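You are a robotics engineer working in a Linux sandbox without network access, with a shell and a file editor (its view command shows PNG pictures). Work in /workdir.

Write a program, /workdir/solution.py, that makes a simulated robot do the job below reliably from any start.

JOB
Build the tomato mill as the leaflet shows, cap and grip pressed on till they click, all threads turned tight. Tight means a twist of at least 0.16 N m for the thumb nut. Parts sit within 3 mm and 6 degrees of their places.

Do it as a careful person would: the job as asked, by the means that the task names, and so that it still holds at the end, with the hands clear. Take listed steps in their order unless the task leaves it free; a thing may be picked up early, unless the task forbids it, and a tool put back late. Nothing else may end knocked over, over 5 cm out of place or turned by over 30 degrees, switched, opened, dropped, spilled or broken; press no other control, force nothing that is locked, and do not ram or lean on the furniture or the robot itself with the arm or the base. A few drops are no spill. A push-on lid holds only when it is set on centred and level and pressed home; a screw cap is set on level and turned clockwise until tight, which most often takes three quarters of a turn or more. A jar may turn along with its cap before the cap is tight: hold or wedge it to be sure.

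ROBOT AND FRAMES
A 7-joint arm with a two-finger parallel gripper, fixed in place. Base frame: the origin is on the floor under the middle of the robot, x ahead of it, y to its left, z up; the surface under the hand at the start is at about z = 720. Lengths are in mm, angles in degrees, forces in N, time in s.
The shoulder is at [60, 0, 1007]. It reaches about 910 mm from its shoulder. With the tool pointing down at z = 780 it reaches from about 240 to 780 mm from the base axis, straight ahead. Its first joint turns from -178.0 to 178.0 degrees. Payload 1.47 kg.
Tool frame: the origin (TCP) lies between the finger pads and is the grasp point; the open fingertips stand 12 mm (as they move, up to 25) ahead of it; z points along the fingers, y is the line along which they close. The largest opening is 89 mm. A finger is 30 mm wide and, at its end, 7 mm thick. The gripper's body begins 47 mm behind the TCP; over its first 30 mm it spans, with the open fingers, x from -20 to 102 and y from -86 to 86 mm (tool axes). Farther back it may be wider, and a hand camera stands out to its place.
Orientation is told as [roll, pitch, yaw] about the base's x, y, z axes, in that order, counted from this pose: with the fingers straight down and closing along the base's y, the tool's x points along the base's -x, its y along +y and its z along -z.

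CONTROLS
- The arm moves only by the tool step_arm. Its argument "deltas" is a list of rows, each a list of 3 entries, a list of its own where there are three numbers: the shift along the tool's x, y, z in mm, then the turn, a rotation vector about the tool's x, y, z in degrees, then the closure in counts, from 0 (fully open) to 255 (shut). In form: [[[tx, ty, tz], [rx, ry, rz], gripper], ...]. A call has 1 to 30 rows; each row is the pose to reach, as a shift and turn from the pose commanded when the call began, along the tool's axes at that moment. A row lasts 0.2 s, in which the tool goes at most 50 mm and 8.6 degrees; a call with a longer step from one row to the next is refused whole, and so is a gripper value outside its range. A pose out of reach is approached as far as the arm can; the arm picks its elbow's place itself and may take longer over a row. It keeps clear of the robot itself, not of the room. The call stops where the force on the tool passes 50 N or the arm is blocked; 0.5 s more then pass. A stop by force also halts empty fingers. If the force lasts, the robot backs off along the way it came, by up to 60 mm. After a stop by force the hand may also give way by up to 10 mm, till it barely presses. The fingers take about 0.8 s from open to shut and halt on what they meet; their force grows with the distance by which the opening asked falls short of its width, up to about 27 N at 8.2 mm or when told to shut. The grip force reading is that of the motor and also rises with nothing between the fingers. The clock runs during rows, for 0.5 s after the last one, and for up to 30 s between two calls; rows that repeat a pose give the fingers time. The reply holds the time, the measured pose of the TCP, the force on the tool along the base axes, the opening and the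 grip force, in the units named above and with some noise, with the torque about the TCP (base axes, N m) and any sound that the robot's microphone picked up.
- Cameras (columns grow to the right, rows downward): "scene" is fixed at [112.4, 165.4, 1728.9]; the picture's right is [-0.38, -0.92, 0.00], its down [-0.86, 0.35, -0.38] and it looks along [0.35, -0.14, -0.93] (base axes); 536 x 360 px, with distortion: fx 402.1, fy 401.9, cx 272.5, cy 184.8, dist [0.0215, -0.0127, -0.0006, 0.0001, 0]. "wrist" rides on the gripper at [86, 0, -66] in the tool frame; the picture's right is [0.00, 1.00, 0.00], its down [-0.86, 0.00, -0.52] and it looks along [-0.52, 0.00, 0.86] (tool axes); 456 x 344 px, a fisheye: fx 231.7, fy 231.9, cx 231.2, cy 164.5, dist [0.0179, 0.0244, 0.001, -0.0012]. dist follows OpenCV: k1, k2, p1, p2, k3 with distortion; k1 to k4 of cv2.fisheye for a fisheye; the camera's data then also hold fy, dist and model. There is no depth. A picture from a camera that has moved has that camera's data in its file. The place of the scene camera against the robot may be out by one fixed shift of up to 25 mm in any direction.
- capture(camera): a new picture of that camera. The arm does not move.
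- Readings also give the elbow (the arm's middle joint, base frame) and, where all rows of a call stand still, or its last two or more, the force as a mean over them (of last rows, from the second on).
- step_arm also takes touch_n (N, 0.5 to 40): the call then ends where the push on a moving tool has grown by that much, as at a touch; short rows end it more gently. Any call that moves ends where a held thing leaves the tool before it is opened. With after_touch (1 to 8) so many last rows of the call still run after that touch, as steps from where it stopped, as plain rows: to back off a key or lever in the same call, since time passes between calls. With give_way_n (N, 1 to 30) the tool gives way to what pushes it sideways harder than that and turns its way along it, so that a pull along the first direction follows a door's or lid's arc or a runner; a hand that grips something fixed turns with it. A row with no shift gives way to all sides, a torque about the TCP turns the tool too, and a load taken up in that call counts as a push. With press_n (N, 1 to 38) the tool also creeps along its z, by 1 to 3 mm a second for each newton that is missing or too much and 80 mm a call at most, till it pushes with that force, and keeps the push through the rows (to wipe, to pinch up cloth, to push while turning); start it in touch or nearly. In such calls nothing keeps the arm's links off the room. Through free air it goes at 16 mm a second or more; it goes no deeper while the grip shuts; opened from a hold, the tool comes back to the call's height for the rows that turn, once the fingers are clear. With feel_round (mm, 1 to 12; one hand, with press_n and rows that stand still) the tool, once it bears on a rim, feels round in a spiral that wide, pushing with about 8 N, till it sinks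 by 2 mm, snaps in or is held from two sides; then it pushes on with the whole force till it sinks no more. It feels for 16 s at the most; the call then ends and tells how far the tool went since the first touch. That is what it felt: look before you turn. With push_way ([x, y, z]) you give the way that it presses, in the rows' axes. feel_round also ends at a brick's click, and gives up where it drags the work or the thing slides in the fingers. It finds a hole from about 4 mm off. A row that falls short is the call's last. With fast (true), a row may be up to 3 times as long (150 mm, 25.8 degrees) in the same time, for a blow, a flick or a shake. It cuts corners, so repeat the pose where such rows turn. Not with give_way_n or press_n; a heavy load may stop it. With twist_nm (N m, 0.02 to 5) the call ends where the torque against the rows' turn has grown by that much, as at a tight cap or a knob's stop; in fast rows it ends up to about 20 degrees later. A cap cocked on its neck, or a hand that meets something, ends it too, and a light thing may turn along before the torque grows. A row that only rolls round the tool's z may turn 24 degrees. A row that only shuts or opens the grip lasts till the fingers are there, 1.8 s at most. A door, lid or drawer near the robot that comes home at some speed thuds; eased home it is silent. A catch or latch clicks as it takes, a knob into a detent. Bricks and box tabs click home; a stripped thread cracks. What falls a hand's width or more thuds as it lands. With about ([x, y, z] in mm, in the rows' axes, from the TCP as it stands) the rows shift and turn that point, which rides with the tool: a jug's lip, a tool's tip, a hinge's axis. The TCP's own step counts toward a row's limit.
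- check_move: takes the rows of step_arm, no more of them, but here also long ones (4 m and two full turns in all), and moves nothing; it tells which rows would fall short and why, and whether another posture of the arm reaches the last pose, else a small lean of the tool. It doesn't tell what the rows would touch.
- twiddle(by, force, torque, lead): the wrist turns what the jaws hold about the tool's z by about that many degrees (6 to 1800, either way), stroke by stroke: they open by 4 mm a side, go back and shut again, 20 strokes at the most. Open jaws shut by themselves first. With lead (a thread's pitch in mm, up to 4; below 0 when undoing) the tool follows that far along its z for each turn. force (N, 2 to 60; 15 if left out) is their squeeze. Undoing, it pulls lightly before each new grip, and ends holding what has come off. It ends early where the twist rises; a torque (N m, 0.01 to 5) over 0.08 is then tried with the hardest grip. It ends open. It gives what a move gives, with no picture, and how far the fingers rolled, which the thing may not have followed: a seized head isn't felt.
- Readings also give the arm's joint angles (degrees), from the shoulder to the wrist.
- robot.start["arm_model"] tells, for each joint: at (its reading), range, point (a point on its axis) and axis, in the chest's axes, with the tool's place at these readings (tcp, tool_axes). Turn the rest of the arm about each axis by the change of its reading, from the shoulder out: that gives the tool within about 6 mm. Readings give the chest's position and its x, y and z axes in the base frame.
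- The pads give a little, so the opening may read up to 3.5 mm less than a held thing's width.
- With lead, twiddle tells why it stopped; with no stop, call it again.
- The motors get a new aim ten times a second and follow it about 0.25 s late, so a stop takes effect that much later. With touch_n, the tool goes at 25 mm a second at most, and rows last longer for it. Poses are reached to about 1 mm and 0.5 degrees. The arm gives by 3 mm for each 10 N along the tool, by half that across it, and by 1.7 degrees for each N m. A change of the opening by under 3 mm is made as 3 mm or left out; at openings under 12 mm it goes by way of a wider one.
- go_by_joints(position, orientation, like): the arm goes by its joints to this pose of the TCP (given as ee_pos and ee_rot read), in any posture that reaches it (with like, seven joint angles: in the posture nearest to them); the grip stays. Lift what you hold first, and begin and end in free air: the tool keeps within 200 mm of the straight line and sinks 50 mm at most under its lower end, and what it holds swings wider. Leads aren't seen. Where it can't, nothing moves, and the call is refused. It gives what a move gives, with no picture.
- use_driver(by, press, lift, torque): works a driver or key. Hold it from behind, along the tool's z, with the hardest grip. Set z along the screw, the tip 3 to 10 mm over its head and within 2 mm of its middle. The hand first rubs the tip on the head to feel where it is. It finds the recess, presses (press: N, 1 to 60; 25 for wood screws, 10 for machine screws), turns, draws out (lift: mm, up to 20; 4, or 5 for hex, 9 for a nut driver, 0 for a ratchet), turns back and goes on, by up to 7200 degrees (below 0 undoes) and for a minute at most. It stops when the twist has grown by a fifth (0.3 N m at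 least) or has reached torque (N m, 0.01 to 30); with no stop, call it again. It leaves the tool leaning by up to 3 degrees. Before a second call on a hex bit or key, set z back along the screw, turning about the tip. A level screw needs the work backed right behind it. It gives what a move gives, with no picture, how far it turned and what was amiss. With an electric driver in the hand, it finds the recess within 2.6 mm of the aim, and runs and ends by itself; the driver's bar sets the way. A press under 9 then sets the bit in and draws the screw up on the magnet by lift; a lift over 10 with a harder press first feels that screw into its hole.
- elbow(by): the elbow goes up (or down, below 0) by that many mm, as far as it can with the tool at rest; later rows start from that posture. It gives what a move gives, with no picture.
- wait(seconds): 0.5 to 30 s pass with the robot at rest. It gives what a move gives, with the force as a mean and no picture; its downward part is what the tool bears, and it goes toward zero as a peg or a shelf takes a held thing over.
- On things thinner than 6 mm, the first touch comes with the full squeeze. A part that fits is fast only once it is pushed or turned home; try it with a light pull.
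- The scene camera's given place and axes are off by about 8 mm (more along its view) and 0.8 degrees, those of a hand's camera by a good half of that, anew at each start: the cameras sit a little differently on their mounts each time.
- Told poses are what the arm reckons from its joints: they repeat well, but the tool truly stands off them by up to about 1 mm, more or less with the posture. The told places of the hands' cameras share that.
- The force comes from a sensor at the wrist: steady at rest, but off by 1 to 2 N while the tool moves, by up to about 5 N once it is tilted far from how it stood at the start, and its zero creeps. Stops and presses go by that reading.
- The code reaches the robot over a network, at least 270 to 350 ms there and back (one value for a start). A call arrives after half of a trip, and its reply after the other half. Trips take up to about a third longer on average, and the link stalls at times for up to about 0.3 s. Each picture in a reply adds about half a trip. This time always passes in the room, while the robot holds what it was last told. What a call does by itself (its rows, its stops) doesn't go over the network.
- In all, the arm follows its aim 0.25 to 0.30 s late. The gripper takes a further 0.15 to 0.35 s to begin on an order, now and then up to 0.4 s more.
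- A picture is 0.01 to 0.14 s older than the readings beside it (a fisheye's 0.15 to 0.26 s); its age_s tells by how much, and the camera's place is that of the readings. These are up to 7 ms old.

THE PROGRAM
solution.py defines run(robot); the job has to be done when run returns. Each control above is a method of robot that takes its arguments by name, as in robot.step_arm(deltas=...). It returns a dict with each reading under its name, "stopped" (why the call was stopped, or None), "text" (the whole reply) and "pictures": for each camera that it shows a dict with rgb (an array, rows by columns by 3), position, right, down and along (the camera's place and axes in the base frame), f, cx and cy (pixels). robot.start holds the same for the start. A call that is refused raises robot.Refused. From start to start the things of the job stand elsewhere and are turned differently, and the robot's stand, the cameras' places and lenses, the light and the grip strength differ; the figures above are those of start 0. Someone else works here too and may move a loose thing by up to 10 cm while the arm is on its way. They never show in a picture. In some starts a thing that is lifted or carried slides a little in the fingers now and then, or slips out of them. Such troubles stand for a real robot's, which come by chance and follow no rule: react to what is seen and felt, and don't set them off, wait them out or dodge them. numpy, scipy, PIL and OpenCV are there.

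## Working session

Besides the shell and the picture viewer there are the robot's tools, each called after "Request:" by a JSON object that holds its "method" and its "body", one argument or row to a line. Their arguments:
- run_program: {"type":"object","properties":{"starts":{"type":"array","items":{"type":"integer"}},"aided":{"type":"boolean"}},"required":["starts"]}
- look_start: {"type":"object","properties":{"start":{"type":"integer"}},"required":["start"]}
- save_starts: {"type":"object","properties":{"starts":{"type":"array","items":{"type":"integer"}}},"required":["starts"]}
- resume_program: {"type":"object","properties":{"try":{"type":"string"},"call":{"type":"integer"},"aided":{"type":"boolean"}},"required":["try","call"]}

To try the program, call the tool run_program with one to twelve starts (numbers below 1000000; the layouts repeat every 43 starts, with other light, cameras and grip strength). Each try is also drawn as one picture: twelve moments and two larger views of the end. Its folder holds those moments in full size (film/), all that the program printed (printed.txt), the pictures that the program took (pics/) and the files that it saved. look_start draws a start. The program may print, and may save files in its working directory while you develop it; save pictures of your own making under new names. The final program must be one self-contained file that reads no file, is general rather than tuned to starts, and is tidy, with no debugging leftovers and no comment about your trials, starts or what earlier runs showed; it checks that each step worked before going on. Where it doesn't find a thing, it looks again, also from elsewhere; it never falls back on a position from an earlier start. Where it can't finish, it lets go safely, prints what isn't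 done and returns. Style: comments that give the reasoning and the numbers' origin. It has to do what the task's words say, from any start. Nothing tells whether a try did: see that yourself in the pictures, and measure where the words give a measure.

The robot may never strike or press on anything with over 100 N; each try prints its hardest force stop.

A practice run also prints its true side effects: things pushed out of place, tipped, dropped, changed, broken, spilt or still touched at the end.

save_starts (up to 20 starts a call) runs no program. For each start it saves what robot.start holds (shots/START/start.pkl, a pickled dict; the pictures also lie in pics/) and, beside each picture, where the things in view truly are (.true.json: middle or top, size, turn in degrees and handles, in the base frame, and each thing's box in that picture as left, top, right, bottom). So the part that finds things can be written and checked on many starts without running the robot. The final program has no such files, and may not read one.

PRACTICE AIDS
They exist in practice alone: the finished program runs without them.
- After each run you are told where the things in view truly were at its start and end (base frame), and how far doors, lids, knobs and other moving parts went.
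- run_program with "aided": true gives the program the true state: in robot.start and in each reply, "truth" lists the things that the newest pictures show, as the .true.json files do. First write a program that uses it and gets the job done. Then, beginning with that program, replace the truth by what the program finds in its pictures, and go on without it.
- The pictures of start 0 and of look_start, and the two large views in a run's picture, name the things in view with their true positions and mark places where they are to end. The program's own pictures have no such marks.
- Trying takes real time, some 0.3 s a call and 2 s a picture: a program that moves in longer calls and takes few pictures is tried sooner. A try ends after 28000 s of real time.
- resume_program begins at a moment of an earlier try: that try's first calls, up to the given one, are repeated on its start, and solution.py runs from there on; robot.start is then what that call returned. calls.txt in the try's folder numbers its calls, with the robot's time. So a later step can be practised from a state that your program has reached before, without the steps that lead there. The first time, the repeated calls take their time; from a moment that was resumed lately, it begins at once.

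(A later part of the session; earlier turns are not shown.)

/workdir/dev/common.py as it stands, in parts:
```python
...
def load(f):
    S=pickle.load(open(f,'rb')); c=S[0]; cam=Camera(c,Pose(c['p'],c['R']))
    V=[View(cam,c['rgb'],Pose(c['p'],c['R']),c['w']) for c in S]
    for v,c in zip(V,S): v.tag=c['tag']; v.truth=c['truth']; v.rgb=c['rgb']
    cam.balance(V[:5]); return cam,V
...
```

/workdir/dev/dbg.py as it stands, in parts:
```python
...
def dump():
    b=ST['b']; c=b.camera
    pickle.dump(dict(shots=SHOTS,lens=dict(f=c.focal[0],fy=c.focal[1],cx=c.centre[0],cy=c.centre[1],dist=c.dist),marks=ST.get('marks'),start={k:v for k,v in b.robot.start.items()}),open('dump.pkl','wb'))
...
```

```bash
cd /workdir/dev; cat src/50_view.py
```

```text
# ---------------------------------------------------------------- pictures

def tint(rgb):
    """log(red/green), log(blue/green) and log brightness: shade moves only the last."""
    r, g, b = np.moveaxis(np.log(rgb.astype(np.float32) + 4), -1, 0)
    return np.stack([r - g, b - g, (r + g + b) / 3], -1)


# Tints against white, as measured on the parts: the palest and the deepest hue,
# the scatter about the line between them, and the least and greatest brightness.
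GREEN = (-0.28, -0.09), (-0.60, -0.17), 0.06, -1.8, 0.1
RED = (0.70, 0.05), (1.90, 0.00), 0.16, -2.2, 0.2
STEEL = (-0.03, 0.05), (-0.09, 0.10), 0.04, -0.6, 0.7
COLOURS = {
    'stand': GREEN, 'bar': GREEN, 'hopper': RED, 'cap': RED, 'sieve': STEEL, 'paddle': STEEL, 'crank': STEEL,
    'bowl': ((0.00, -0.03), (0.03, -0.08), 0.03, -0.7, 0.5),
    'bush': ((0.00, 0.00), (0.02, -0.03), 0.04, -0.55, 0.7),
    'weight': ((-0.27, 0.32), (-0.95, 0.70), 0.09, -1.8, 0.3),
    'sleeve': ((0.44, -0.52), (0.85, -1.35), 0.11, -1.9, 0.3),
    'nut': ((0.08, -0.50), (0.26, -1.45), 0.10, -2.1, 0.5),
    'grip': ((0.19, -0.25), (0.26, -0.35), 0.05, -0.62, 0.3),
    'board': ((-0.08, 0.11), (-0.14, 0.18), 0.04, -1.3, -0.6),
    'leaflet': ((0.00, 0.00), (-0.01, 0.01), 0.08, -0.9, 0.2),
}


def sample(image, uv, how=cv2.INTER_LINEAR):
    grid = np.float32(uv).reshape(len(uv), -1, 2)
    return cv2.remap(image, grid, None, how).reshape(uv.shape[:-1] + image.shape[2:])


class Camera:
    """The wrist camera: its fisheye lens, its place on the hand, and what white looks like to it."""

    def __init__(self, picture, tool):
        self.focal, self.centre = np.array([picture['f'], picture['fy']]), np.array([picture['cx'], picture['cy']])
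        self.dist, self.size = np.array(picture['dist'], float), np.array(picture['rgb'].shape[1::-1])
        axes = Rotation.from_matrix(np.array([picture[k] for k in ('right', 'down', 'along')]).T).as_matrix()
        self.mount = tool.inverse() @ Pose(picture['position'], axes)
        self.white = np.zeros(3, np.float32)

    def project(self, local):
        off = np.maximum(np.hypot(local[..., 0], local[..., 1]), 1e-9)
        angle = np.arctan2(off, local[..., 2])
        scale = angle * np.polyval(np.r_[self.dist[::-1], 1], angle ** 2) / off
        return local[..., :2] * scale[..., None] * self.focal + self.centre

    def frames(self, uv, border=5):
        """Inside the picture? Its corners, beyond 1.1 radians from the middle, are black."""
        return (np.abs(uv - self.size / 2) < self.size / 2 - border).all(-1) & (norm((uv - self.centre) / self.focal) < 1.1)

    def balance(self, views):
        """White is the paper under the work: the brightest pixels, but for those that may be overexposed."""
        tints = np.vstack([view.tint[:200:3, ::3].reshape(-1, 3) for view in views])
        pale = tints[:, 2] - np.abs(tints[:, :2]).max(1)
        low, high = np.percentile(pale, (94, 97))
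        self.white = np.median(tints[(pale >= low) & (pale <= high)], axis=0)


class View:
    """A picture, with where the hand was and how far it was open."""

    def __init__(self, camera, rgb, tool, width):
        self.camera, self.tool, self.width = camera, tool, width
        self.load = []      # what the hand held then, once that is known
        self.lab = cv2.cvtColor(np.float32(rgb) / 255, cv2.COLOR_RGB2Lab) * np.float32([2.55, 1.5, 1.5])
        self.tint = tint(cv2.GaussianBlur(np.float32(rgb), (0, 0), 0.7))
        self.likeness = functools.cache(self.likeness)

    @property
    def pose(self):
        return self.tool @ self.camera.mount

    def project(self, points):
        return self.camera.project(self.pose.local(points))

    def likeness(self, colour):
        """For each pixel, 0 to 1: how well it matches the colour."""
        pale, deep, scatter, darkest, brightest = (np.float32(c) for c in colour)
        t = self.tint - self.camera.white
        hue, span = t[..., :2] - pale, deep - pale
        off = norm(hue - np.clip(hue @ span / (span @ span), 0, 1)[..., None] * span)
        lit = np.minimum(t[..., 2] - darkest, brightest - t[..., 2])
        return np.exp(-0.5 * (off / scatter) ** 2) * np.clip(0.5 + lit / 0.3, 0, 1)

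    def blank(self, mask, solids, pose):
        """Set the mask to 0 where these solids are in the picture."""
        eye = pose.local(self.pose.p)
        for solid in solids:
            points = self.pose.local(pose(np.vstack([points for points, _ in solid.edges(eye, 8)])))
            if (ahead := points[:, 2] > 0).any():
                cv2.fillConvexPoly(mask, cv2.convexHull(np.int32(self.camera.project(points[ahead]))), 0)
        return mask

    def free(self):
        """1 where the hand is not in the picture."""
        mask = self.blank(np.ones(self.lab.shape[:2], np.float32), hand_shape(round(self.width)).solids[:-2], self.tool)
        return cv2.erode(mask, np.ones((9, 9)))

    def unexplained(self, things):
        """1 where the picture shows neither the hand nor a part that is known already."""
        mask = self.free.copy()
        for thing in things + self.load:
            if thing.kind in COUNT:
                self.blank(mask, thing.shape.solids, thing.pose)
        return mask

    def sees(self, thing, local, others):
        """Which of these points of the thing are hidden neither by itself, the hand nor other things?"""
        points, eye = thing.pose(local), self.pose.p
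        seen = self.camera.frames(self.project(points))
        starts = points + unit(eye - points)
        screens = [(thing.shape, thing.pose, -0.15), (hand_shape(round(self.width)), self.tool, 0.6)]
        screens += [(t.shape, t.pose, 0.3) for t in others + self.load if t is not thing]
        for shape, pose, margin in screens:
            if seen.any():
                seen[seen] = ~shape.blocks(pose.local(starts[seen]), pose.local(eye), margin)
        return seen

    def outline(self, thing, others):
        """The visible edges of the thing, in its own frame: points some 4 pixels apart, and tangents."""
        step = max(norm(thing.middle - self.pose.p) / 60, thing.shape.radius / 30)
        points, tangents = thing.shape.edges(thing.pose.local(self.pose.p), step)
        seen = self.sees(thing, points, others)
        points, tangents = points[seen], tangents[seen]
        apart = np.unique(np.round(self.project(thing.pose(points)) / 2.5), axis=0, return_index=True)[1]
        return points[apart], tangents[apart]

    def match(self, thing, outline, reach):
        """Look across each edge point for the picture's edge, up to `reach` pixels off.

        Gives the points, how many pixels each edge lies off, how clear it is (0 to 1),
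        and how many pixels a point would go that way per mm of shift.
        """
        points = thing.pose(outline[0])
        uv = self.project(points)
        slopes = np.stack([self.project(points + 0.1 * e) - uv for e in np.eye(3)], -1) / 0.1
        along = unit(np.einsum('nij,nj->ni', slopes, outline[1] @ thing.pose.R.T))
        across = along[:, ::-1] * [1, -1]
        offsets = np.arange(-reach - 2, reach + 2.1, 0.5)
        comb = uv[:, None] + across[:, None] * offsets[:, None]
        profile = sum(sample(self.lab, comb + k * along[:, None], cv2.INTER_CUBIC) for k in (-1, 0, 1)) / 3
        contrast = norm(profile[:, 2:] - profile[:, :-2])
        before, here, after = contrast[:, 2:-4], contrast[:, 3:-3], contrast[:, 4:-2]
        merit = (here >= before) * (here > after) * np.sqrt(here) * np.exp(-(offsets[4:-4] / reach) ** 2)
        like = sample(self.likeness(COLOURS[thing.kind]), comb)
        merit *= 0.35 + np.maximum(like[:, :-8], like[:, 8:])     # the thing's own edge has its colour beside it
        best = np.arange(len(uv)), merit.argmax(1)
        a, b, c = before[best], here[best], after[best]
        off = offsets[4:-4][best[1]] + np.clip(0.25 * (a - c) / np.minimum(a - 2 * b + c, -1e-6), -0.5, 0.5)
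        clear = np.clip((b - 3) / 10, 0, 1) * (merit[best] > 0)
        return points, off, clear, np.einsum('ni,nij->nj', across, slopes)


FLAT = (20, 20, 0.3, 0.2, 0.2, 20)     # how far a thing may be from where it is thought:
FREE = (20, 20, 20, 30, 30, 30)        # mm along x, y, z and degrees about them


def fit(groups, views, others, spread=FREE, reaches=(8, 5, 3, 2, 1.5), axes=None, about=None, calibrate=False):
    """Move each group of things, as one body, till its edges lie on those in the pictures.

    Robust Gauss-Newton, with a search that narrows from round to round. `spread` counts along
    `axes` and about the point `about`. With `calibrate` the camera's mount is found too.
    """
    axes = np.eye(3) if axes is None else axes
    camera, count = views[0].camera, len(groups)
    stiffness = np.r_[np.tile(1 / np.square(spread), count), np.full(6, 0.01 if calibrate else 1e12)]
    gone, pivots = np.zeros(6 * count + 6), [(g[0].middle if about is None else about).copy() for g in groups]
    members = [(k, thing, view) for k, group in enumerate(groups) for thing in group for view in views]
    for n, reach in enumerate(reaches):
        if n % 2 == 0:
            outlines = [view.outline(thing, others) for _, thing, view in members]
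        found = []
        for (k, thing, view), outline in zip(members, outlines):
            if len(outline[0]):
                points, off, clear, slope = view.match(thing, outline, reach)
                J, eye = np.zeros((len(off), len(gone))), view.pose
                J[:, -6:] = -np.c_[slope @ eye.R, np.radians(np.cross(points - eye.p, slope)) @ eye.R]
                J[:, 6 * k:6 * k + 6] = np.c_[slope @ axes, np.radians(np.cross(points - pivots[k], slope)) @ axes]
                found.append((J, off, clear))
        if not found:
            return
        J, off, clear = (np.concatenate(f) for f in zip(*found))
        move = np.zeros(len(gone))
        for scale in np.geomspace(2 * reach, max(0.8, reach / 2), 6):
            weight = clear / (1 + ((off - J @ move) / scale) ** 2) ** 2
            move = np.linalg.solve((J.T * weight) @ J + np.diag(stiffness), (J.T * weight) @ off - stiffness * gone)
        gone += move
        camera.mount = camera.mount @ Pose(move[-6:-3], turn(move[-3:]))
        for group, pivot, (shift, spin) in zip(groups, pivots, move.reshape(-1, 2, 3) @ axes.T):
            for thing in group:
                thing.pose = thing.pose.turned(turn(spin), pivot).shifted(shift)
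            pivot += shift


def edge_agreement(thing, views, others):
    """0 to 1: how well the pictures bear out the thing's edges."""
    marks = [np.zeros(5)]
    for view in views:
        outline = view.outline(thing, others)
        if len(outline[0]):
            _, off, clear, slope = view.match(thing, outline, 3)
            marks.append(clear * np.exp(-0.5 * (off / (0.8 + 0.3 * norm(slope))) ** 2))
    return np.concatenate(marks).mean()


def agreement(thing, views, others):
    """0 to 1: how well the pictures bear out the thing's edges and its colour."""
    colours = [np.zeros(1)]
    for view in views:
        skin = thing.shape.coat[view.sees(thing, thing.shape.coat, others)]
        if len(skin):
            colours.append(sample(view.likeness(COLOURS[thing.kind]), view.project(thing.pose(skin))))
    return edge_agreement(thing, views, others) * np.sqrt(np.concatenate(colours).mean())


def wrong_end(thing, views):
    """Is the dark mouth of a cap or grip at the end that was taken for the closed one?"""
    ring, doubt = [turn(Z * a)[:, 0] * 6.5 for a in range(0, 360, 30)], 0.0
    for view, (z, side) in itertools.product(views, ((0, -1), (2 * thing.shape.middle[2], 1))):
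        facing = side * unit(view.pose.p - thing.pose(Z * z)) @ thing.pose.axis
        if facing > 0.15:
            light = sample(view.tint, view.project(thing.pose(np.vstack([0 * X, ring]) + Z * z)))[:, 2]
            # A mouth is a good 0.4 darker in log brightness than the face round it, a closed end not at all.
            doubt += side * facing * (min(np.median(light[1:]) - light[0], 0.6) - 0.2)
    return doubt > 0


def footprint(thing, cell):
    """A filter for the thing's shape from above: it gives 1 where the colour fills it and no more."""
    skin = thing.pose(thing.shape.skin(cell)) - thing.middle
    band, size = round((5 + thing.shape.radius / 10) / cell), round(thing.shape.radius / cell)
    inside = np.zeros((2 * (size + band) + 3,) * 2, np.float32)
    if thing.kind == 'leaflet':     # it leans: only its foot is near the table
        skin = skin[skin[:, 2] < skin[:, 2].min() + 50]
    inside[tuple((np.round(skin[:, :2] / cell).astype(int) + len(inside) // 2).T)] = 1
    inside = cv2.morphologyEx(inside, cv2.MORPH_CLOSE, np.ones((3, 3)))
    around = cv2.dilate(inside, cv2.getStructuringElement(cv2.MORPH_ELLIPSE, (2 * band + 1,) * 2)) - inside
    if thing.kind == 'leaflet':
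        around[:, round(skin[:, 1].max() / cell) + len(inside) // 2:] = 0
    return inside / inside.sum() - around / around.sum()


def sightings(kind, views, others, centre, radius, count, yaws):
    """The likeliest places for a thing: its colour is mapped onto the table and searched for its footprint."""
    shape = SHAPES[kind]
    cell = np.clip(shape.radius / 22, 2, 6)
    side = np.arange(-radius - shape.radius, radius + shape.radius, cell)
    grid = np.stack(np.meshgrid(centre[0] + side, centre[1] + side, [TABLE + SEEN_AT.get(kind, 20)], indexing='ij'), -1)
    grid = grid[:, :, 0]
    total, weights = np.zeros(grid.shape[:2], np.float32), np.full(grid.shape[:2], 1e-6, np.float32)
    for view in views:
        uv = view.project(grid)
        weight = view.camera.frames(uv) * sample(view.unexplained(others), uv) * (400 / norm(grid - view.pose.p)) ** 8
        total += weight * sample(view.likeness(COLOURS[kind]), uv)
        weights += weight
    colour, poses, answers = total / weights, [], []
    if kind == 'leaflet':       # unlike the plain paper on the table, it is a patchwork of white and print
        share = cv2.GaussianBlur(colour, (0, 0), 1.2)
        colour = 4 * share * (1 - share)
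    for lean in RESTS.get(kind, [np.eye(3)]):
        mask = footprint(Thing(kind, Pose(R=lean)), cell)
        for yaw in yaws or range(0, PERIOD.get(kind, 1), 6 if shape.radius > 100 else 20):
            spin = cv2.getRotationMatrix2D((len(mask) // 2,) * 2, yaw, 1)
            answers.append(cv2.filter2D(colour, -1, cv2.warpAffine(mask, spin, mask.shape)))
            poses.append(turn(Z * yaw) @ lean)
    answer = np.max(answers, axis=0) * (norm(grid[..., :2] - centre[:2]) < radius)
    for other in others:
        if other.kind not in ('stand', 'board') or other.kind == kind:
            answer[other.shape.box.distance(other.pose.local(grid)) < (15 if other.kind == 'leaflet' else 1)] = 0
    for _ in range(count):
        at = np.unravel_index(answer.argmax(), answer.shape)
        if answer[at] < 0.12:
            return
        R = poses[np.argmax([a[at] for a in answers])]
        yield rested(kind, R, grid[at], TABLE if kind in ('stand', 'board', 'leaflet') else BOARD), answer[at]
        answer[norm(grid - grid[at]) < 0.9 * shape.radius] = 0


def rested(kind, R, place, floor):
    """A thing turned by R, with its middle over `place` and its lowest point at `floor`."""
    shape = SHAPES[kind]
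    return Thing(kind, Pose([*(place - R @ shape.middle)[:2], floor - (shape.skin(4) @ R[2]).min()], R))


def nearest(views, thing, count):
    """The views that show the thing from closest by."""
    shown = [v for v in views if v.camera.frames(uv := v.project(thing.middle[None]), 12)[0] and sample(v.free, uv)[0]]
    return sorted(shown or views, key=lambda v: norm(v.pose.p - thing.middle))[:count]


def postures(thing):
    """Ways in which the thing might be turned where it is."""
    R = thing.pose.R
    yaw = turn(Z * heading(R[:, 2 if thing.kind in SMALL else 0]))
    if thing.kind == 'paddle':
        return [R @ turn(Z * a) for a in range(0, 360, 40)]
    if thing.kind == 'crank':
        return [R] + [yaw @ turn(Z * a) @ turn(X * b) for a in (0, 180) for b in (0, 90, -90)]
    if thing.kind in SMALL:
        leans = [(0, 0), (0, 180)] + [(a, 90) for a in range(0, 360, 45)] + [(a, 40) for a in range(0, 360, 60)]
        return [R, R @ turn(Y * 180)] + [yaw @ turn(Z * a) @ turn(Y * b) for a, b in leans]
    return [R]


def float_height(thing, others):
    """How far the thing is above the table, the boards or the stand's plate."""
    points = thing.pose(thing.shape.skin(4))
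    floor = np.full(len(points), TABLE)
    for other in others:
        if other.kind in ('board', 'stand') and thing.kind not in ('board', 'stand', 'leaflet'):
            floor[(np.abs(other.pose.local(points)[:, :2]) < other.shape.box.half[:2] - 2).all(1)] = BOARD
    return (points[:, 2] - floor).min()


def settle(thing, views, others, rounds, spread=FREE, turns=postures, resting=True):
    """The pose near the thing's that the pictures bear out best, and its agreement with them.

    A fit only finds the nearest match, so it starts from every posture, and in later
    rounds again from the best place so far and from small jolts of the best poses.
    """
    def guess(middle, R):
        return Thing(thing.kind, Pose(middle - R @ thing.shape.middle, R))

    random, ranked, others = np.random.default_rng(0), [], [t for t in others if t is not thing]
    jolt = np.minimum(np.array(spread) / 3, [3] * 3 + [200 / thing.shape.radius] * 3)
    for _ in range(rounds):
        best = ranked[0][0] if ranked else thing
        guesses = [guess(best.middle, R) for R in turns(best)]
        for (parent, _), _ in itertools.product(ranked[:2], range(3)):
            shift, spin = random.normal(0, jolt).reshape(2, 3)
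            guesses.append(guess(parent.middle + shift, turn(spin) @ parent.pose.R))
        for one in guesses:
            fit([[one]], views, others, spread, (9, 6, 4, 3, 2))
            afloat = max(abs(float_height(one, others)) - 3, 0) if resting else 0
            ranked.append((one, agreement(one, views, others) / (1 + afloat / 12)))
        ranked.sort(key=lambda pair: -pair[1])
    return ranked[0]


def identify(kind, views, others, centre, radius, yaws=None):
    """Things of this kind that the pictures may show round `centre`, each with its agreement, the likeliest first."""
    spread = FLAT if kind in ('stand', 'board', 'leaflet') else (20, 20, 10, 10, 10, 30)
    turns = postures if kind in ('paddle', 'crank', 'grip') else lambda thing: [thing.pose.R]
    found = []
    for thing, answer in sightings(kind, views, others, centre, radius, 6 if kind == 'grip' else 4, yaws):
        if found and answer < 0.6 * found[0][2]:
            break
        thing, score = settle(thing, nearest(views, thing, 3), others, 2, spread, turns)
        if not any(t.kind == kind and norm(t.middle - thing.middle) < thing.shape.radius / 2 for t in others):
            found.append((thing, score, answer))
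    return [entry[:2] for entry in sorted(found, key=lambda entry: -entry[1] * np.sqrt(entry[2]))]
```

```bash
cd /workdir/dev; cat hooks.py dbg.py mk.py ed.py s1.py; ls /workdir /workdir/runs | head -120
```

```text
_ti=Trouble.__init__
def _tn(s,*a): _ti(s,*a); log('TROUBLE',*a)
Trouble.__init__=_tn
def _ts(s,r,*a,**k):
    return '\n'.join('   '+sh(t) for t in s.things if t not in s.mill or t.kind=='stand')
wrapm(Worker,'take_stock',_ts)
wrapm(Worker,'locate',lambda s,r,t,*a,**k:sh(t)+(' sc '+fm([agreement(t,[v],s.things) for v in r],2) if r else ' NOT THERE'))
wrapm(Planner,'plan',lambda s,r,*a,**k:'lean %d cost %.1f tool %s open %.0f goal %s tilt %.0f'%(r.hold.lean,r.hold.cost,fm(r.hold.tool.p),r.opening,fm(r.goal.p),r.goal.tilt) if r else 'NONE')
def _ih(s,r,*a,**k):
    old=Pose(*SHOTS[-1]['before']['in_hand']); h=r.load[0]; m=h.shape.middle; v=r.load; r.load=[]; e=edge_agreement(h,[r],s.things); r.load=v
    return 'd %s rot %s sc %.2f '%(fm(s.in_hand(m)-old(m),2),fm(turn_of(s.in_hand.R@old.R.T)),e)+sh(h)
wrapm(Handler,'see_in_hand',_ih)
def _sm(s,r,v,*a,**k):
    return 'd %s sc %.2f '%(fm(s.stand.pose.p-SHOTS[-1]['before']['things'][0][1],2),max(agreement(t,v[-1:],s.things) for t in s.mill[:3]))+sh(s.stand)
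wrapm(Builder,'see_mill',_sm)
wrapm(Builder,'see_guide',lambda s,r,step,v:step.on!='stand' and 'sc %.2f '%agreement(s.built(step.on),v,s.things)+sh(s.built(step.on)))
wrapm(Builder,'lower',lambda s,r,step,goal:'%s %s left %s'%(step.kind,r,fm(s.arm.pose.p-(goal@s.in_hand.inverse()).p)))
_sk=Arm.sink
def _sink(s,h,up): _sk(s,h,up); log('   sunk to %.1f'%((s.pose.p-h.p)@up))
Arm.sink=_sink
def _in(s,r,step,t):
    V=[View(s.camera,c['rgb'],Pose(c['p'],c['R']),c['w']) for c in SHOTS[-2:]]
    return '%s off %s sc %.2f '%(r is not None,fm(t.pose.p-s.goal_near(step,t.pose).p),agreement(t,V,s.things))+sh(t)
wrapm(Builder,'inspect',_in)
wrapm(Builder,'do',lambda s,r,step:ST.setdefault('marks',[]).append(state()) or '=== %s call %d mark %d t %.0f'%(step.kind,ST['n'],len(ST['marks'])-1,ST['t']))
wrapm(Worker,'survey',lambda s,r:ST.setdefault('marks',[]).append(state()) or '=== call %d'%ST['n'])
wrapm(Builder,'finish',lambda s,r:'=== FINISHED call %d t %.0f '%(ST['n'],ST['t'])+sh(s.built('crank'))+' | '+sh(s.built('paddle'))+' | stand yaw %.1f'%s.stand.pose.yaw)
wrapm(Builder,'screw',lambda s,r:'%s q %s'%(r,fm(s.arm.q,0)))
wrapm(Builder,'pinch',lambda s,r,*a:str(r))
wrapm(Builder,'press',lambda s,r,t:t.kind+' '+str(r))
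wrapm(Builder,'swing',lambda s,r,g,a:'%.1f'%a)
wrapm(Builder,'find_mill',lambda s,r:sh(s.stand))
wrapm(Handler,'set_down',lambda s,r,g:'tilt %.0f'%g.tilt)


# ======================= development harness =======================
import pickle, time, traceback, base64, zlib
LOG=open('log.txt','w'); SHOTS=[]; ST={'n':0,'b':None,'depth':0,'t':0}
NAMES={'mill stand':'stand','catch bowl':'bowl','red hopper':'hopper','sieve disc':'sieve','mill paddle':'paddle','press weight':'weight','orange sleeve':'sleeve','bridge bar':'bar','flanged bush':'bush','mill crank':'crank','thumb nut':'nut','red cap':'cap','wooden grip':'grip'}
np.set_printoptions(suppress=True,linewidth=200)
def log(*a): print(*a,file=LOG,flush=True)
def fm(v,n=1): return '['+' '.join('%.*f'%(n,x) for x in v)+']'
def state():
    b=ST['b']; return dict(things=[(t.kind,t.pose.p.copy(),t.pose.R.copy()) for t in b.things],mill=[b.things.index(t) for t in b.mill if t in b.things],held=b.held.kind if b.held else None,span=getattr(b,'span',0),
        in_hand=(b.in_hand.p,b.in_hand.R) if b.held else None,mount=(b.camera.mount.p,b.camera.mount.R),white=b.camera.white,counts=b.arm.counts,n=ST['n'])
class Spy:
    def __init__(s,r): s.r=r; s.start=r.start; s.Refused=r.Refused
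    def __getattr__(s,name):
        def call(**kw):
            if SHOTS and 'after' not in SHOTS[-1]: SHOTS[-1]['after']=state()
            try: o=getattr(s.r,name)(**kw)
            except s.r.Refused as e: log('  REFUSED',name,e); raise
            ST['n']+=1; b=ST['b']
            if name=='capture':
                SHOTS.append(dict(rgb=o['pictures'][kw['camera']]['rgb'],p=b.arm.pose.p,R=b.arm.pose.R,w=b.arm.width,truth=o.get('truth'),before=state(),n=ST['n'])); log('  #%d picture %d'%(ST['n'],len(SHOTS)-1)); return o
            ST['t']=o['time_s']; opt={k:v for k,v in kw.items() if k not in('deltas','position','orientation','like','push_way')}
            txt=[l for l in o['text'].split('\n') if not l.startswith(('joints allow','stopped','mean force','time_s','ee_','wrist_force','ft_torque','grip_width','gripper_force','joint angles','elbow','chest','truth'))]
            log('  #%d %.0fs %s%s'%(ST['n'],o['time_s'],name[:4],len(kw['deltas']) if 'deltas' in kw else ''),opt or '','p',fm(o['ee_pos']),'F',fm(o['wrist_force']),'T',fm(o['ft_torque'],2),'w',o['grip_width'],'STOP '+str(o['stopped']).replace('the force on the tool changed by as much as was asked; the commanded pose now lies on the row\'s line, as far along as the tool got','touch') if o['stopped'] else '',' | '.join(txt)[:300])
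            return o
        return call
def wrapm(cls,name,after):
    f=getattr(cls,name)
    def g(self,*a,**k):
        t0=time.process_time(); r=f(self,*a,**k); s=after(self,r,*a,**k)
        if s: log(name,s,'(%.1fs)'%(time.process_time()-t0))
        return r
    setattr(cls,name,g)
def tr(th):
    T=[t for s in SHOTS[-2:] for t in s['truth'] or [] if NAMES.get(t['name'])==th.kind]
    if not T: return ''
    t=min(T[::-1],key=lambda t:norm(t['centre']-th.middle)); return ' err %s true tilt %d yaw %d'%(fm(th.middle-t['centre']),t['tilt'],t['yaw'])
def sh(th): return '%s %s tilt %.1f yaw %.1f'%(th.kind,fm(th.middle),th.pose.tilt,th.pose.yaw)+tr(th)
def dump():
    b=ST['b']; c=b.camera
    pickle.dump(dict(shots=SHOTS,lens=dict(f=c.focal[0],fy=c.focal[1],cx=c.centre[0],cy=c.centre[1],dist=c.dist),marks=ST.get('marks'),start={k:v for k,v in b.robot.start.items()}),open('dump.pkl','wb'))
exec(HOOKS)
_Builder=Builder
class Builder(_Builder):
    def __init__(s,robot): ST['b']=s; _Builder.__init__(s,robot)
_run=run
def run(robot):
    try:
        if RESUME:
            R=pickle.loads(zlib.decompress(base64.b64decode(RESUME))); spy=Spy(robot); now=robot.start; spy.start=R['start']; b=Builder(spy); s=R['state']; ST['n']=s['n']
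            b.things=[Thing(k,Pose(p,M)) for k,p,M in s['things']]; b.mill=[b.things[i] for i in s['mill']]; b.stand=b.mill[0]; b.camera.mount=Pose(*s['mount']); b.camera.white=s['white']; b.arm.counts=s['counts']
            if s['held'] is not None: b.in_hand=Pose(*s['in_hand']); b.held=Thing(s['held'],Pose(now['ee_pos'])); b.span=s['span']
            ST['marks']=R.get('marks',[]); b.arm.wait(0.5); exec(AFTER,dict(globals(),b=b))
        else: _run(Spy(robot))
    except Exception: log(traceback.format_exc()); print(traceback.format_exc()[-400:])
    finally: dump()
"""mk.py [final | RUNDIR MARK 'code']"""
import glob,sys,pickle,base64,zlib
src=''.join(open(f).read() for f in sorted(glob.glob('/workdir/dev/src/*.py')))
if sys.argv[1:]!=['final']:
    R=A=''
    if len(sys.argv)>2:
        d=pickle.load(open('/workdir/runs/%s/dump.pkl'%sys.argv[1],'rb')); m=sys.argv[2]
        s=d['shots'][int(m[1:])]['after'] if m[0]=='p' else d['marks'][int(m)]
        R=base64.b64encode(zlib.compress(pickle.dumps(dict(start=d['start'],state=s,marks=[k for k in d['marks'] or [] if k['n']<=s['n']])))).decode(); A=sys.argv[3]; print('resume at call',s['n'])
    src+='\nRESUME=%r\nAFTER=%r\nHOOKS=%r\n'%(R,A,open('/workdir/dev/hooks.py').read())+open('/workdir/dev/dbg.py').read()
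open('/workdir/solution.py','w').write(src); compile(src,'s','exec')
def sub(f,a,b):
    import glob
    f=glob.glob('/workdir/dev/src/%s*.py'%f)[0]
    s=open(f).read(); assert s.count(a)==1,(f,a,s.count(a)); open(f,'w').write(s.replace(a,b))
def span(f,a,z,b):
    """replace from a up to (not including) z"""
    import glob
    f=glob.glob('/workdir/dev/src/%s*.py'%f)[0]
    s=open(f).read(); assert s.count(a)==1,(f,a,s.count(a)); i=s.index(a); j=s.index(z,i+1) if z else len(s); open(f,'w').write(s[:i]+b+s[j:])
"""summary of runs: s1.py 021"""
import sys,glob,re,os
for d in sorted(glob.glob('/workdir/runs/%s*'%sys.argv[1]),key=lambda s:(s[:17],int(s.split('start')[1]))):
    L=open(d+'/log.txt').read().split('\n'); out=[]; n=''
    for l in L:
        m=re.match(r'  #(\d+)',l)
        if m: n=m.group(1)
        if l.startswith(('TROUBLE','Traceback','  REFUSED','set_down','find_mill','swing')) or 'NOT THERE' in l or l.startswith(('lower','press','pinch','screw','inspect')) and 'False' in l: out.append('#%s %s'%(n,l.replace('TROUBLE','T:')[:70].split(' (')[0] if not l.startswith('TROUBLE') else l[8:100]))
        elif 'heard' in l and 'snap' not in l: out.append('#%s %s'%(n,l[l.index('heard'):][:40]))
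        elif 'force on the tool passed' in l or 'blocked' in l: out.append('#%s FORCE'%n)
        elif l.startswith('finish'): out.append(re.sub(r'\[[^\]]*\]|tilt [\d.]+|err|  +','',l[11:]))
    print(os.path.basename(d),'; '.join(out),'||',open(d+'/printed.txt').read().strip()[-200:])
/workdir:
dev
pics
runs
shots
solution.py
start0
v

/workdir/runs:
004_start4
005_start0
006_start0
007_start7
008_start42
009_start26
009_start36
009_start39
010_start0
010_start10
010_start14
010_start15
010_start19
010_start2
010_start22
010_start27
010_start33
010_start38
010_start4
010_start5
011_start0
011_start2
012_start2
013_start2
014_start0
014_start1
014_start2
014_start3
015_start0
015_start1
015_start2
015_start4
016_start0
017_start1
018_start1
019_start1
020_start0
021_start1
021_start22
021_start27
021_start33
021_start36
021_start39
021_start4
021_start5
022_start36
023_start36
```

```bash
cd /workdir/runs; grep -h '^inspect' 015*/log.txt 021*/log.txt | awk '{print $10, $2, $4,$5,$6, $8, $(NF-8),$(NF-7),$(NF-6)}' | sed 's/^/ /' | head -0; grep -h '^inspect' 015*/log.txt 021*/log.txt | sed -E 's/^inspect (True|False) off (\[[^]]*\]) sc ([0-9.]+) ([a-z]+) .* err (\[[^]]*\]).*/\4 \1 \2 \3 \5/' | sort | awk '{k=$1; a[k]=a[k] " | " substr($2,1,1) " " $3" "$4" "$5} END{for(k in a) print k, a[k]}' | cut -c1-900; cd /workdir/dev; python - <<'E'
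import pickle,glob,numpy as np
np.set_printoptions(suppress=True,linewidth=200)
S={}
for f in sorted(glob.glob('/workdir/shots/*/start.pkl'),key=lambda f:int(f.split('/')[-2])):
    d=pickle.load(open(f,'rb')); n=int(f.split('/')[-2])
    if n<43: print(n,np.round(d['ee_pos']),np.round(d['ee_rot']),np.round(d['joint angles']))
print(d['arm_model']['range'])
E
```

```text
sieve  | T [-0.1 0.6 -0.9] | T [0.0 0.1 -0.4] | T [0.2 -0.5 0.2] | T [0.2 0.9 0.5] | T [0.4 -0.2 0.1] | T [0.4 -0.4 0.2] | T [0.5 -0.5 0.4] | T [0.8 0.1 -0.1] | T [1.0 0.9 0.5] | T [1.4 0.2 0.3]
cap  | T [-0.2 0.0 1.4] | T [-0.3 -0.0 1.3] | T [-0.3 -0.1 0.0] | T [-0.8 0.4 1.1] | T [0.1 -0.0 2.3] | T [0.2 0.2 2.4]
weight  | T [-0.1 -0.4 0.5] | T [-0.5 -1.0 0.4] | T [-0.5 0.1 1.1] | T [0.0 0.4 0.1] | T [0.1 -0.2 0.5] | T [0.1 0.5 0.9] | T [0.2 0.5 0.7] | T [0.3 0.3 -0.5] | T [0.4 0.2 0.5] | T [0.5 0.0 0.4]
nut  | T [-0.0 -0.3 0.5] | T [-0.0 -0.4 0.6] | T [-0.2 -0.2 0.1] | T [-0.2 0.1 0.1] | T [-0.4 0.0 0.3] | T [-0.5 0.2 -0.5] | T [0.0 0.2 0.5] | T [0.2 0.6 -0.2] | T [0.3 0.1 0.2] | T [0.4 -0.1 0.6] | T [0.4 -0.3 0.0] | T [0.5 -0.3 0.3] | T [0.6 0.4 0.2] | T [0.8 -0.0 0.4] | T [0.9 0.4 0.2]
hopper  | T [-0.1 0.1 0.4] | T [-0.3 -0.0 0.5] | T [0.1 0.1 0.1] | T [0.1 0.1 0.3] | T [0.1 0.2 0.2] | T [0.2 0.2 -0.7] | T [0.3 -0.7 0.1] | T [0.4 -0.3 0.1] | T [0.5 -0.3 0.7] | T [0.8 0.5 0.4]
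bush  | T [-0.1 -0.2 1.0] | T [-0.1 -0.4 1.0] | T [-0.2 -0.1 0.4] | T [-0.2 -0.8 -0.1] | T [-0.2 0.8 0.8] | T [-0.3 -0.1 0.8] | T [-0.4 0.3 0.8] | T [0.1 -0.1 0.8] | T [0.1 0.3 0.8]
crank  | F [0.3 0.2 2.9] | T [-0.0 0.2 1.3] | T [-0.1 0.2 2.3] | T [-0.7 0.1 1.5] | T [0.1 0.4 2.5] | T [0.2 -0.3 2.1]
paddle  | T [-0.0 -0.0 0.8] | T [-0.0 -0.3 -0.0] | T [-0.1 0.1 1.3] | T [-0.2 0.2 0.5] | T [-0.4 -0.2 1.3] | T [-0.6 -0.1 1.4] | T [0.0 0.2 0.8] | T [0.2 0.2 0.8] | T [0.2 0.2 1.2] | T [0.5 -0.6 0.7]
bowl  | F [2.2 1.3 1.4] | T [-0.1 -0.6 0.7] | T [-0.2 0.5 0.9] | T [-0.3 0.5 1.6] | T [-0.6 0.5 1.9] | T [0.3 1.1 0.8] | T [0.4 -0.9 0.5] | T [0.4 0.2 0.4] | T [0.5 0.6 1.5] | T [0.5 1.5 0.8] | T [2.4 -0.3 0.3]
sleeve  | T [-0.1 -0.9 0.3] | T [-0.1 0.3 0.2] | T [-0.1 0.5 -0.1] | T [-0.2 -0.3 -0.8] | T [-0.2 0.8 -0.4] | T [-0.3 0.1 -0.2] | T [-0.4 -1.2 -0.0] | T [-0.9 -0.4 0.1] | T [0.0 -0.2 0.5] | T [0.1 -0.5 0.4] | T [0.1 0.4 -0.8] | T [0.2 -0.0 -0.6] | T [0.2 -0.1 0.6] | T [0.2 -0.3 -0.2] | T [0.3 0.4 0.1] | T [0.4 0.2 -0.5] | T [0.4 0.5 0.1] | T [0.7 -0.3 0.3]
grip  | T [-0.4 0.9 -0.0] | T [-0.6 -0.2 0.9] | T [-0.7 1.0 1.1] | T [-0.9 1.3 1.0] | T [-1.0 0.7 0.9] | T [-1.0 1.0 1.1] | T [-1.0 1.0 1.8] | T [-1.0 1.1 1.6] | T [-1.1 0.1 0.7] | T [-1.1 0.4 1.0] | T [-1.1 0.7 1.2] | T [-1.2 1.7 2.8] | T [-1.4 0.6 1.8] | T [-1.4 1.0 1.5] | T [-1.9 1.2 1.5] | T [0.1 0.3 0.1] | T [0.1 0.8 -0.7] | T [0.2 1.7 3.5] | T [0.3 -0.1 1.0] | T [0.3 0.2 0.3] | T [0.6 -0.2 1.0] | T [0.6 0.9 0.2] | T [1.2 -0.2 1.3] | T [1.2 -0.2 1.3] | T [1.9 1.0 1.5] | T [2.0 0.8 3.2] | T [2.2 -0.3 2.4]
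bar  | T [-0.4 -0.4 -0.0] | T [0.1 -0.3 -0.5] | T [0.1 0.4 0.2] | T [0.2 0.0 -0.2] | T [0.5 0.1 0.6] | T [0.6 0.1 0.2] | T [0.6 0.5 0.3] | T [0.7 -0.1 0.6] | T [0.7 -0.4 0.7]
0 [ 286. -344.  989.] [-0.  0.  0.] [-55. -12.  -2. 126.  -0.  66. 124.]
1 [ 448.  291. 1019.] [ 0.  0. -0.] [  33.    1.    4.  107.    0.   72. -143.]
2 [ 500. -186.  985.] [ 0.  0. -0.] [-16.   1.  -7. 113.   0.  66. 157.]
3 [ 461.  269. 1027.] [ 0.  0. -0.] [  31.    1.    3.  106.   -0.   73. -146.]
4 [ 409. -151. 1074.] [ 0.  0. -0.] [-30. -19.   5. 118.   2.  81. 155.]
5 [ 328.  154. 1072.] [-0.  0. -0.] [  59.  -36.  -21.  129.  -12.   85. -137.]
6 [460. -54. 996.] [0. 0. 0.] [-95. -52.  65. 123.  45.  87. 134.]
7 [ 439.   -8. 1031.] [0. 0. 0.] [  79.  -48.  -57.  123.  -38.   89. -146.]
8 [  76.  448. 1068.] [ 0. -0.  0.] [ 87.  -6.   1. 107.   0.  79. -92.]
9 [ 151.  341. 1056.] [ 0. -0.  0.] [  76.  -25.   -0.  126.   -0.   78. -105.]
10 [ 474.  -33. 1037.] [-0.  0. -0.] [  81.  -42.  -64.  116.  -37.   87. -152.]
11 [ 382.  141. 1077.] [0. 0. 0.] [  71.  -32.  -35.  122.  -18.   85. -139.]
12 [371. 338. 987.] [ 0. -0.  0.] [  47.   -3.    1.  117.    0.   66. -133.]
13 [463. -12. 986.] [0. 0. 0.] [  84.   62. -116.  123.   53.   94.  134.]
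14 [473. 247. 999.] [0. 0. 0.] [  25.    1.    6.  110.   -0.   68. -149.]
15 [ 419. -331. 1053.] [0. 0. 0.] [-41.   2.  -2. 101.   0.  77. 137.]
16 [ 413.  315. 1065.] [-0.  0.  0.] [  41.   -1.    0.  102.    0.   79. -138.]
17 [ 407.  188. 1001.] [0. 0. 0.] [  66.  -19.  -33.  127.  -11.   69. -142.]
18 [ 80. 371. 970.] [0. 0. 0.] [ 86. -19.   1. 136.   0.  63. -93.]
19 [ 445.  127. 1009.] [ 0.  0. -0.] [  93.  -35.  -61.  123.  -31.   78. -136.]
20 [ 198.  448. 1019.] [0. 0. 0.] [  72.   -2.    0.  110.    0.   71. -107.]
21 [ 450. -108. 1069.] [-0.  0.  0.] [-100.  -43.   59.  113.   36.   92.  132.]
22 [438. 306. 987.] [0. 0. 0.] [  32.    2.    7.  111.   -0.   67. -141.]
23 [456. -82. 983.] [0. 0. 0.] [-99. -51.  66. 124.  45.  84. 130.]
24 [ 462.   39. 1058.] [ 0. -0. -0.] [  88.  -42.  -59.  115.  -35.   90. -143.]
25 [140. 406. 983.] [0. 0. 0.] [  78.  -11.    0.  126.    0.   65. -101.]
26 [ 169.  476. 1007.] [0. 0. 0.] [  77.    2.    0.  108.    0.   70. -103.]
27 [457. -76. 980.] [ 0. -0.  0.] [-99. -53.  66. 124.  48.  86. 130.]
28 [242. 345. 982.] [0. 0. 0.] [  63.  -16.   -1.  131.   -0.   65. -118.]
29 [ 433. -164. 1065.] [ 0. -0.  0.] [-42. -15.  16. 115.   4.  79. 153.]
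30 [ 460.   83. 1005.] [ 0. -0.  0.] [  91.  -38.  -63.  122.  -34.   79. -139.]
31 [ 413.  208. 1035.] [0. 0. 0.] [  60.  -15.  -26.  120.   -7.   74. -144.]
32 [ 436. -156. 1004.] [ 0.  0. -0.] [-36. -14.  12. 125.   3.  69. 155.]
33 [ 476.   40. 1004.] [0. 0. 0.] [  88.  -38.  -66.  120.  -35.   79. -145.]
34 [ 232.  315. 1016.] [0. 0. 0.] [  62.  -23.   -1.  132.   -0.   72. -118.]
35 [ 458.  176. 1023.] [ 0.  0. -0.] [ 100.  -24.  -65.  116.  -23.   76. -137.]
36 [ 444.  113. 1003.] [0. 0. 0.] [  92.  -38.  -61.  124.  -33.   78. -135.]
37 [ 452.  100. 1046.] [0. 0. 0.] [  95.  -40.  -60.  117.  -34.   86. -136.]
38 [ 460.  -54. 1027.] [ 0. -0. -0.] [-94. -49.  62. 119.  42.  89. 136.]
39 [ 217.  325. 1062.] [0. 0. 0.] [  65.  -23.   -1.  124.   -0.   79. -116.]
40 [ 414.  207. 1072.] [0. 0. 0.] [  62.  -15.  -28.  114.   -7.   80. -143.]
41 [ 257.  295. 1030.] [0. 0. 0.] [  55.  -24.    1.  130.    0.   74. -124.]
42 [ 379.   40. 1061.] [ 0. -0.  0.] [  69.  -47.  -41.  128.  -29.   91. -142.]
[[-175.0, 175.0], [-116.0, 118.0], [-175.0, 175.0], [-3.0, 181.0], [-175.0, 175.0], [-95.0, 178.0], [-175.0, 175.0]]
```

```bash
cd /workdir/runs; awk '/^survey/{f=1} f{print} /^do === bowl/{exit}' 021_start39/log.txt | cut -c1-210 | grep -v picture | grep -v ' go_b ' | head -90; cd ../dev; python - <<'E'
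import pickle,glob,numpy as np
np.set_printoptions(suppress=True,linewidth=200,precision=1)
for f in sorted(glob.glob('/workdir/runs/015*/dump.pkl')+glob.glob('/workdir/runs/021*/dump.pkl')):
    d=pickle.load(open(f,'rb')); last={}
    for s in d['shots']:
        for t in s['truth'] or []: last[t['name']]=t
    if 'mill stand' in last: print(f.split('/')[-2],[ (n[-6:],np.array(last[n]['centre'])-last['mill stand']['centre']) for n in ('catch bowl','red hopper','sieve disc') if n in last])
print(last.get('mill stand'))
E
```

```text
survey === call 18 (78.7s)
locate bowl [305.3 629.6 755.8] tilt 0.0 yaw -1.1 err [2.3 1.6 0.8] true tilt 0 yaw -43 sc [0.57 0.43] (3.0s)
plan lean 0 cost 0.7 tool [0.0 56.3 54.1] open 25 goal [405.7 403.5 731.2] tilt 0 (0.9s)
  #23 72s step1  p [305.0 628.0 870.2] F [0.2 0.1 0.0] T [0.00 0.03 0.00] w 24.5  
  #26 76s step1  p [358.6 597.4 813.2] F [-0.1 0.1 -0.3] T [-0.01 -0.01 0.00] w 24.5  
  #27 79s step13 {'touch_n': 5} p [352.7 600.7 783.7] F [0.0 -0.1 0.1] T [0.01 -0.01 -0.01] w 24.5  
  #28 81s step1  p [352.8 600.6 783.7] F [0.3 0.0 0.1] T [0.05 0.05 -0.02] w 5.5  
  #29 83s step5  p [353.5 600.3 829.1] F [0.3 0.1 -1.5] T [-0.04 -0.01 -0.01] w 5.5  
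  #30 86s step3  p [353.6 600.6 920.2] F [0.1 0.0 -0.6] T [-0.02 -0.07 -0.01] w 5.5  
see_in_hand d [-0.19 0.51 1.08] rot [0.8 -0.9 0.2] sc 0.58 bowl [405.8 403.2 944.1] tilt 1.5 yaw -150.9 err [-0.2 1.2 -0.9] true tilt 0 yaw -75 (1.3s)
see_mill d [0.10 -0.09 0.01] sc 0.68 stand [405.8 403.5 807.5] tilt 0.1 yaw 128.9 err [0.8 -0.5 -0.5] true tilt 0 yaw -51 (0.2s)
see_in_hand d [0.08 -0.08 -0.04] rot [0.4 0.2 -0.0] sc 0.51 bowl [405.6 403.5 789.8] tilt 0.4 yaw -81.2 err [-0.4 -0.5 -1.2] true tilt 2 yaw -5 (1.4s)
see_mill d [-0.09 0.11 0.04] sc 0.52 stand [405.7 403.6 807.5] tilt 0.1 yaw 128.9 err [0.7 -0.4 -0.5] true tilt 0 yaw -51 (0.6s)
  #35 98s step1  p [459.9 411.2 797.3] F [0.2 0.1 -1.2] T [-0.01 -0.05 0.00] w 5.5  
  #36 100s step9 {'touch_n': 6, 'give_way_n': 1.5} p [460.7 412.4 785.8] F [0.1 0.2 2.6] T [-0.13 0.15 0.00] w 5.5  
   sunk to -1.3
lower bowl True left [0.2 0.5 -1.3] (0.0s)
  #37 102s step1  p [460.2 411.4 783.9] F [0.1 0.2 0.0] T [-0.02 0.00 0.00] w 14.8  
  #38 104s step4  p [463.3 412.2 804.1] F [0.0 0.1 -0.2] T [-0.01 0.00 -0.01] w 14.8  
  #39 105s step1  p [468.7 412.4 833.5] F [0.2 0.1 -0.2] T [0.00 0.02 0.00] w 14.8  
  #40 107s step1  p [468.7 412.3 833.6] F [0.2 0.0 -0.2] T [0.00 0.01 0.00] w 88.8  
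see_mill d [-0.08 0.09 0.05] sc 0.60 stand [405.6 403.7 807.6] tilt 0.1 yaw 128.9 err [0.6 -0.3 -0.4] true tilt 0 yaw -51 (0.4s)
inspect False off [2.2 1.3 1.4] sc 0.49 bowl [407.9 404.9 757.9] tilt 0.1 yaw -79.7 err [1.9 0.9 0.9] true tilt 0 yaw -5 (3.0s)
locate bowl [408.3 404.8 757.4] tilt 0.0 yaw -79.4 err [2.3 0.8 0.4] true tilt 0 yaw -5 sc [0.49 0.47] (2.5s)
plan lean 0 cost 0.7 tool [0.0 56.3 54.1] open 25 goal [405.7 403.6 731.3] tilt 0 (1.1s)
  #49 127s step1  p [408.6 404.7 871.7] F [0.0 0.2 -0.1] T [-0.02 -0.02 -0.01] w 25.2  
  #52 131s step1  p [470.7 400.6 814.4] F [0.2 0.3 0.1] T [-0.03 0.01 0.00] w 25.2  
  #53 134s step12 {'touch_n': 5} p [465.0 401.1 783.8] F [0.0 -0.2 0.0] T [0.03 -0.01 -0.01] w 25.2  
  #54 136s step1  p [462.5 401.5 783.9] F [-3.8 -1.0 2.2] T [0.00 0.21 0.04] w 6.0  
  #55 138s step5  p [464.6 399.8 829.0] F [0.1 0.1 -1.6] T [-0.02 -0.06 0.00] w 6.0  
see_in_hand d [-0.13 1.70 -2.19] rot [0.2 -0.6 0.1] sc 0.62 bowl [406.6 401.3 946.8] tilt 0.5 yaw -150.9 err [1.6 0.3 0.8] true tilt 0 yaw -62 (1.2s)
see_mill d [0.05 -0.17 0.01] sc 0.70 stand [405.6 403.5 807.6] tilt 0.1 yaw 128.9 err [0.6 -0.5 -0.4] true tilt 0 yaw -51 (0.2s)
see_in_hand d [-0.02 0.76 -0.72] rot [-0.6 -0.3 0.1] sc 0.61 bowl [405.9 403.6 790.6] tilt 0.6 yaw -81.1 err [1.9 0.6 0.6] true tilt 0 yaw 7 (1.1s)
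see_mill d [-0.06 0.06 0.04] sc 0.56 stand [405.6 403.6 807.6] tilt 0.1 yaw 128.9 err [0.6 -0.4 -0.4] true tilt 0 yaw -51 (0.6s)
  #60 149s step1  p [458.0 411.1 792.5] F [-0.1 -0.4 -1.5] T [0.06 -0.08 -0.01] w 6.0  
  #61 152s step9 {'touch_n': 6, 'give_way_n': 1.5} p [458.9 411.6 784.0] F [0.4 -0.2 0.1] T [0.02 -0.03 0.00] w 6.0 STOP stopped in row 9: touch 
   sunk to 1.9
lower bowl True left [0.4 0.1 1.9] (0.0s)
  #62 153s step1  p [458.9 411.6 784.0] F [0.1 0.0 0.0] T [0.00 0.00 0.00] w 14.8  
  #63 155s step4  p [462.8 411.8 803.4] F [-0.1 0.1 -0.3] T [-0.01 -0.03 0.00] w 14.8  
  #64 156s step1  p [468.6 412.8 833.1] F [0.2 0.1 0.1] T [0.00 0.02 0.00] w 14.8  
  #65 158s step1  p [468.6 412.8 833.1] F [0.2 -0.1 -0.1] T [0.02 0.01 0.00] w 88.8  
see_mill d [0.19 0.28 0.03] sc 0.56 stand [405.8 403.9 807.6] tilt 0.1 yaw 129.0 err [0.8 -0.1 -0.4] true tilt 0 yaw -51 (0.7s)
inspect True off [-0.3 0.5 1.6] sc 0.44 bowl [405.5 404.3 758.3] tilt 0.0 yaw -81.0 err [1.5 1.3 1.3] true tilt 0 yaw 7 (1.5s)
do === bowl call 69 mark 1 t 164 (22.6s)
015_start0 [('h bowl', array([ -1.,   1., -51.])), ('hopper', array([ 0.,  0., 12.])), ('e disc', array([ 1., -2., -6.]))]
015_start1 [('h bowl', array([  0.,   2., -51.])), ('hopper', array([ 0.,  0., 12.])), ('e disc', array([ 1.,  1., -6.]))]
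015_start2 [('h bowl', array([  2.,  -1., -51.])), ('hopper', array([ 1.,  0., 12.])), ('e disc', array([ 1.,  0., -6.]))]
015_start4 [('h bowl', array([ -1.,   0., -51.])), ('hopper', array([ 0.,  1., 12.])), ('e disc', array([ 0.,  1., -6.]))]
021_start1 [('h bowl', array([ -1.,   1., -51.])), ('hopper', array([-1.,  0., 12.])), ('e disc', array([ 1.,  1., -6.]))]
021_start22 [('h bowl', array([  0.,   1., -51.])), ('hopper', array([ 0.,  0., 12.])), ('e disc', array([ 1.,  1., -6.]))]
021_start36 [('h bowl', array([ -1.,   0., -51.])), ('hopper', array([ 0.,  0., 12.])), ('e disc', array([ 0., -1., -6.]))]
021_start39 [('h bowl', array([ -1.,  -1., -51.])), ('hopper', array([ 0., -1., 12.])), ('e disc', array([ 1.,  0., -6.]))]
021_start4 [('h bowl', array([  0.,  -1., -51.])), ('hopper', array([ 0.,  1., 12.])), ('e disc', array([-1.,  1., -6.]))]
021_start5 [('h bowl', array([ -1.,   0., -51.])), ('hopper', array([ 0.,  0., 12.])), ('e disc', array([ 0.,  0., -6.]))]
{'name': 'mill stand', 'centre': [413.0, -10.0, 808.0], 'size': [220.0, 140.0, 176.0], 'yaw': 94.0, 'tilt': 0, 'foot_top_z': [720.0, 896.0]}
```

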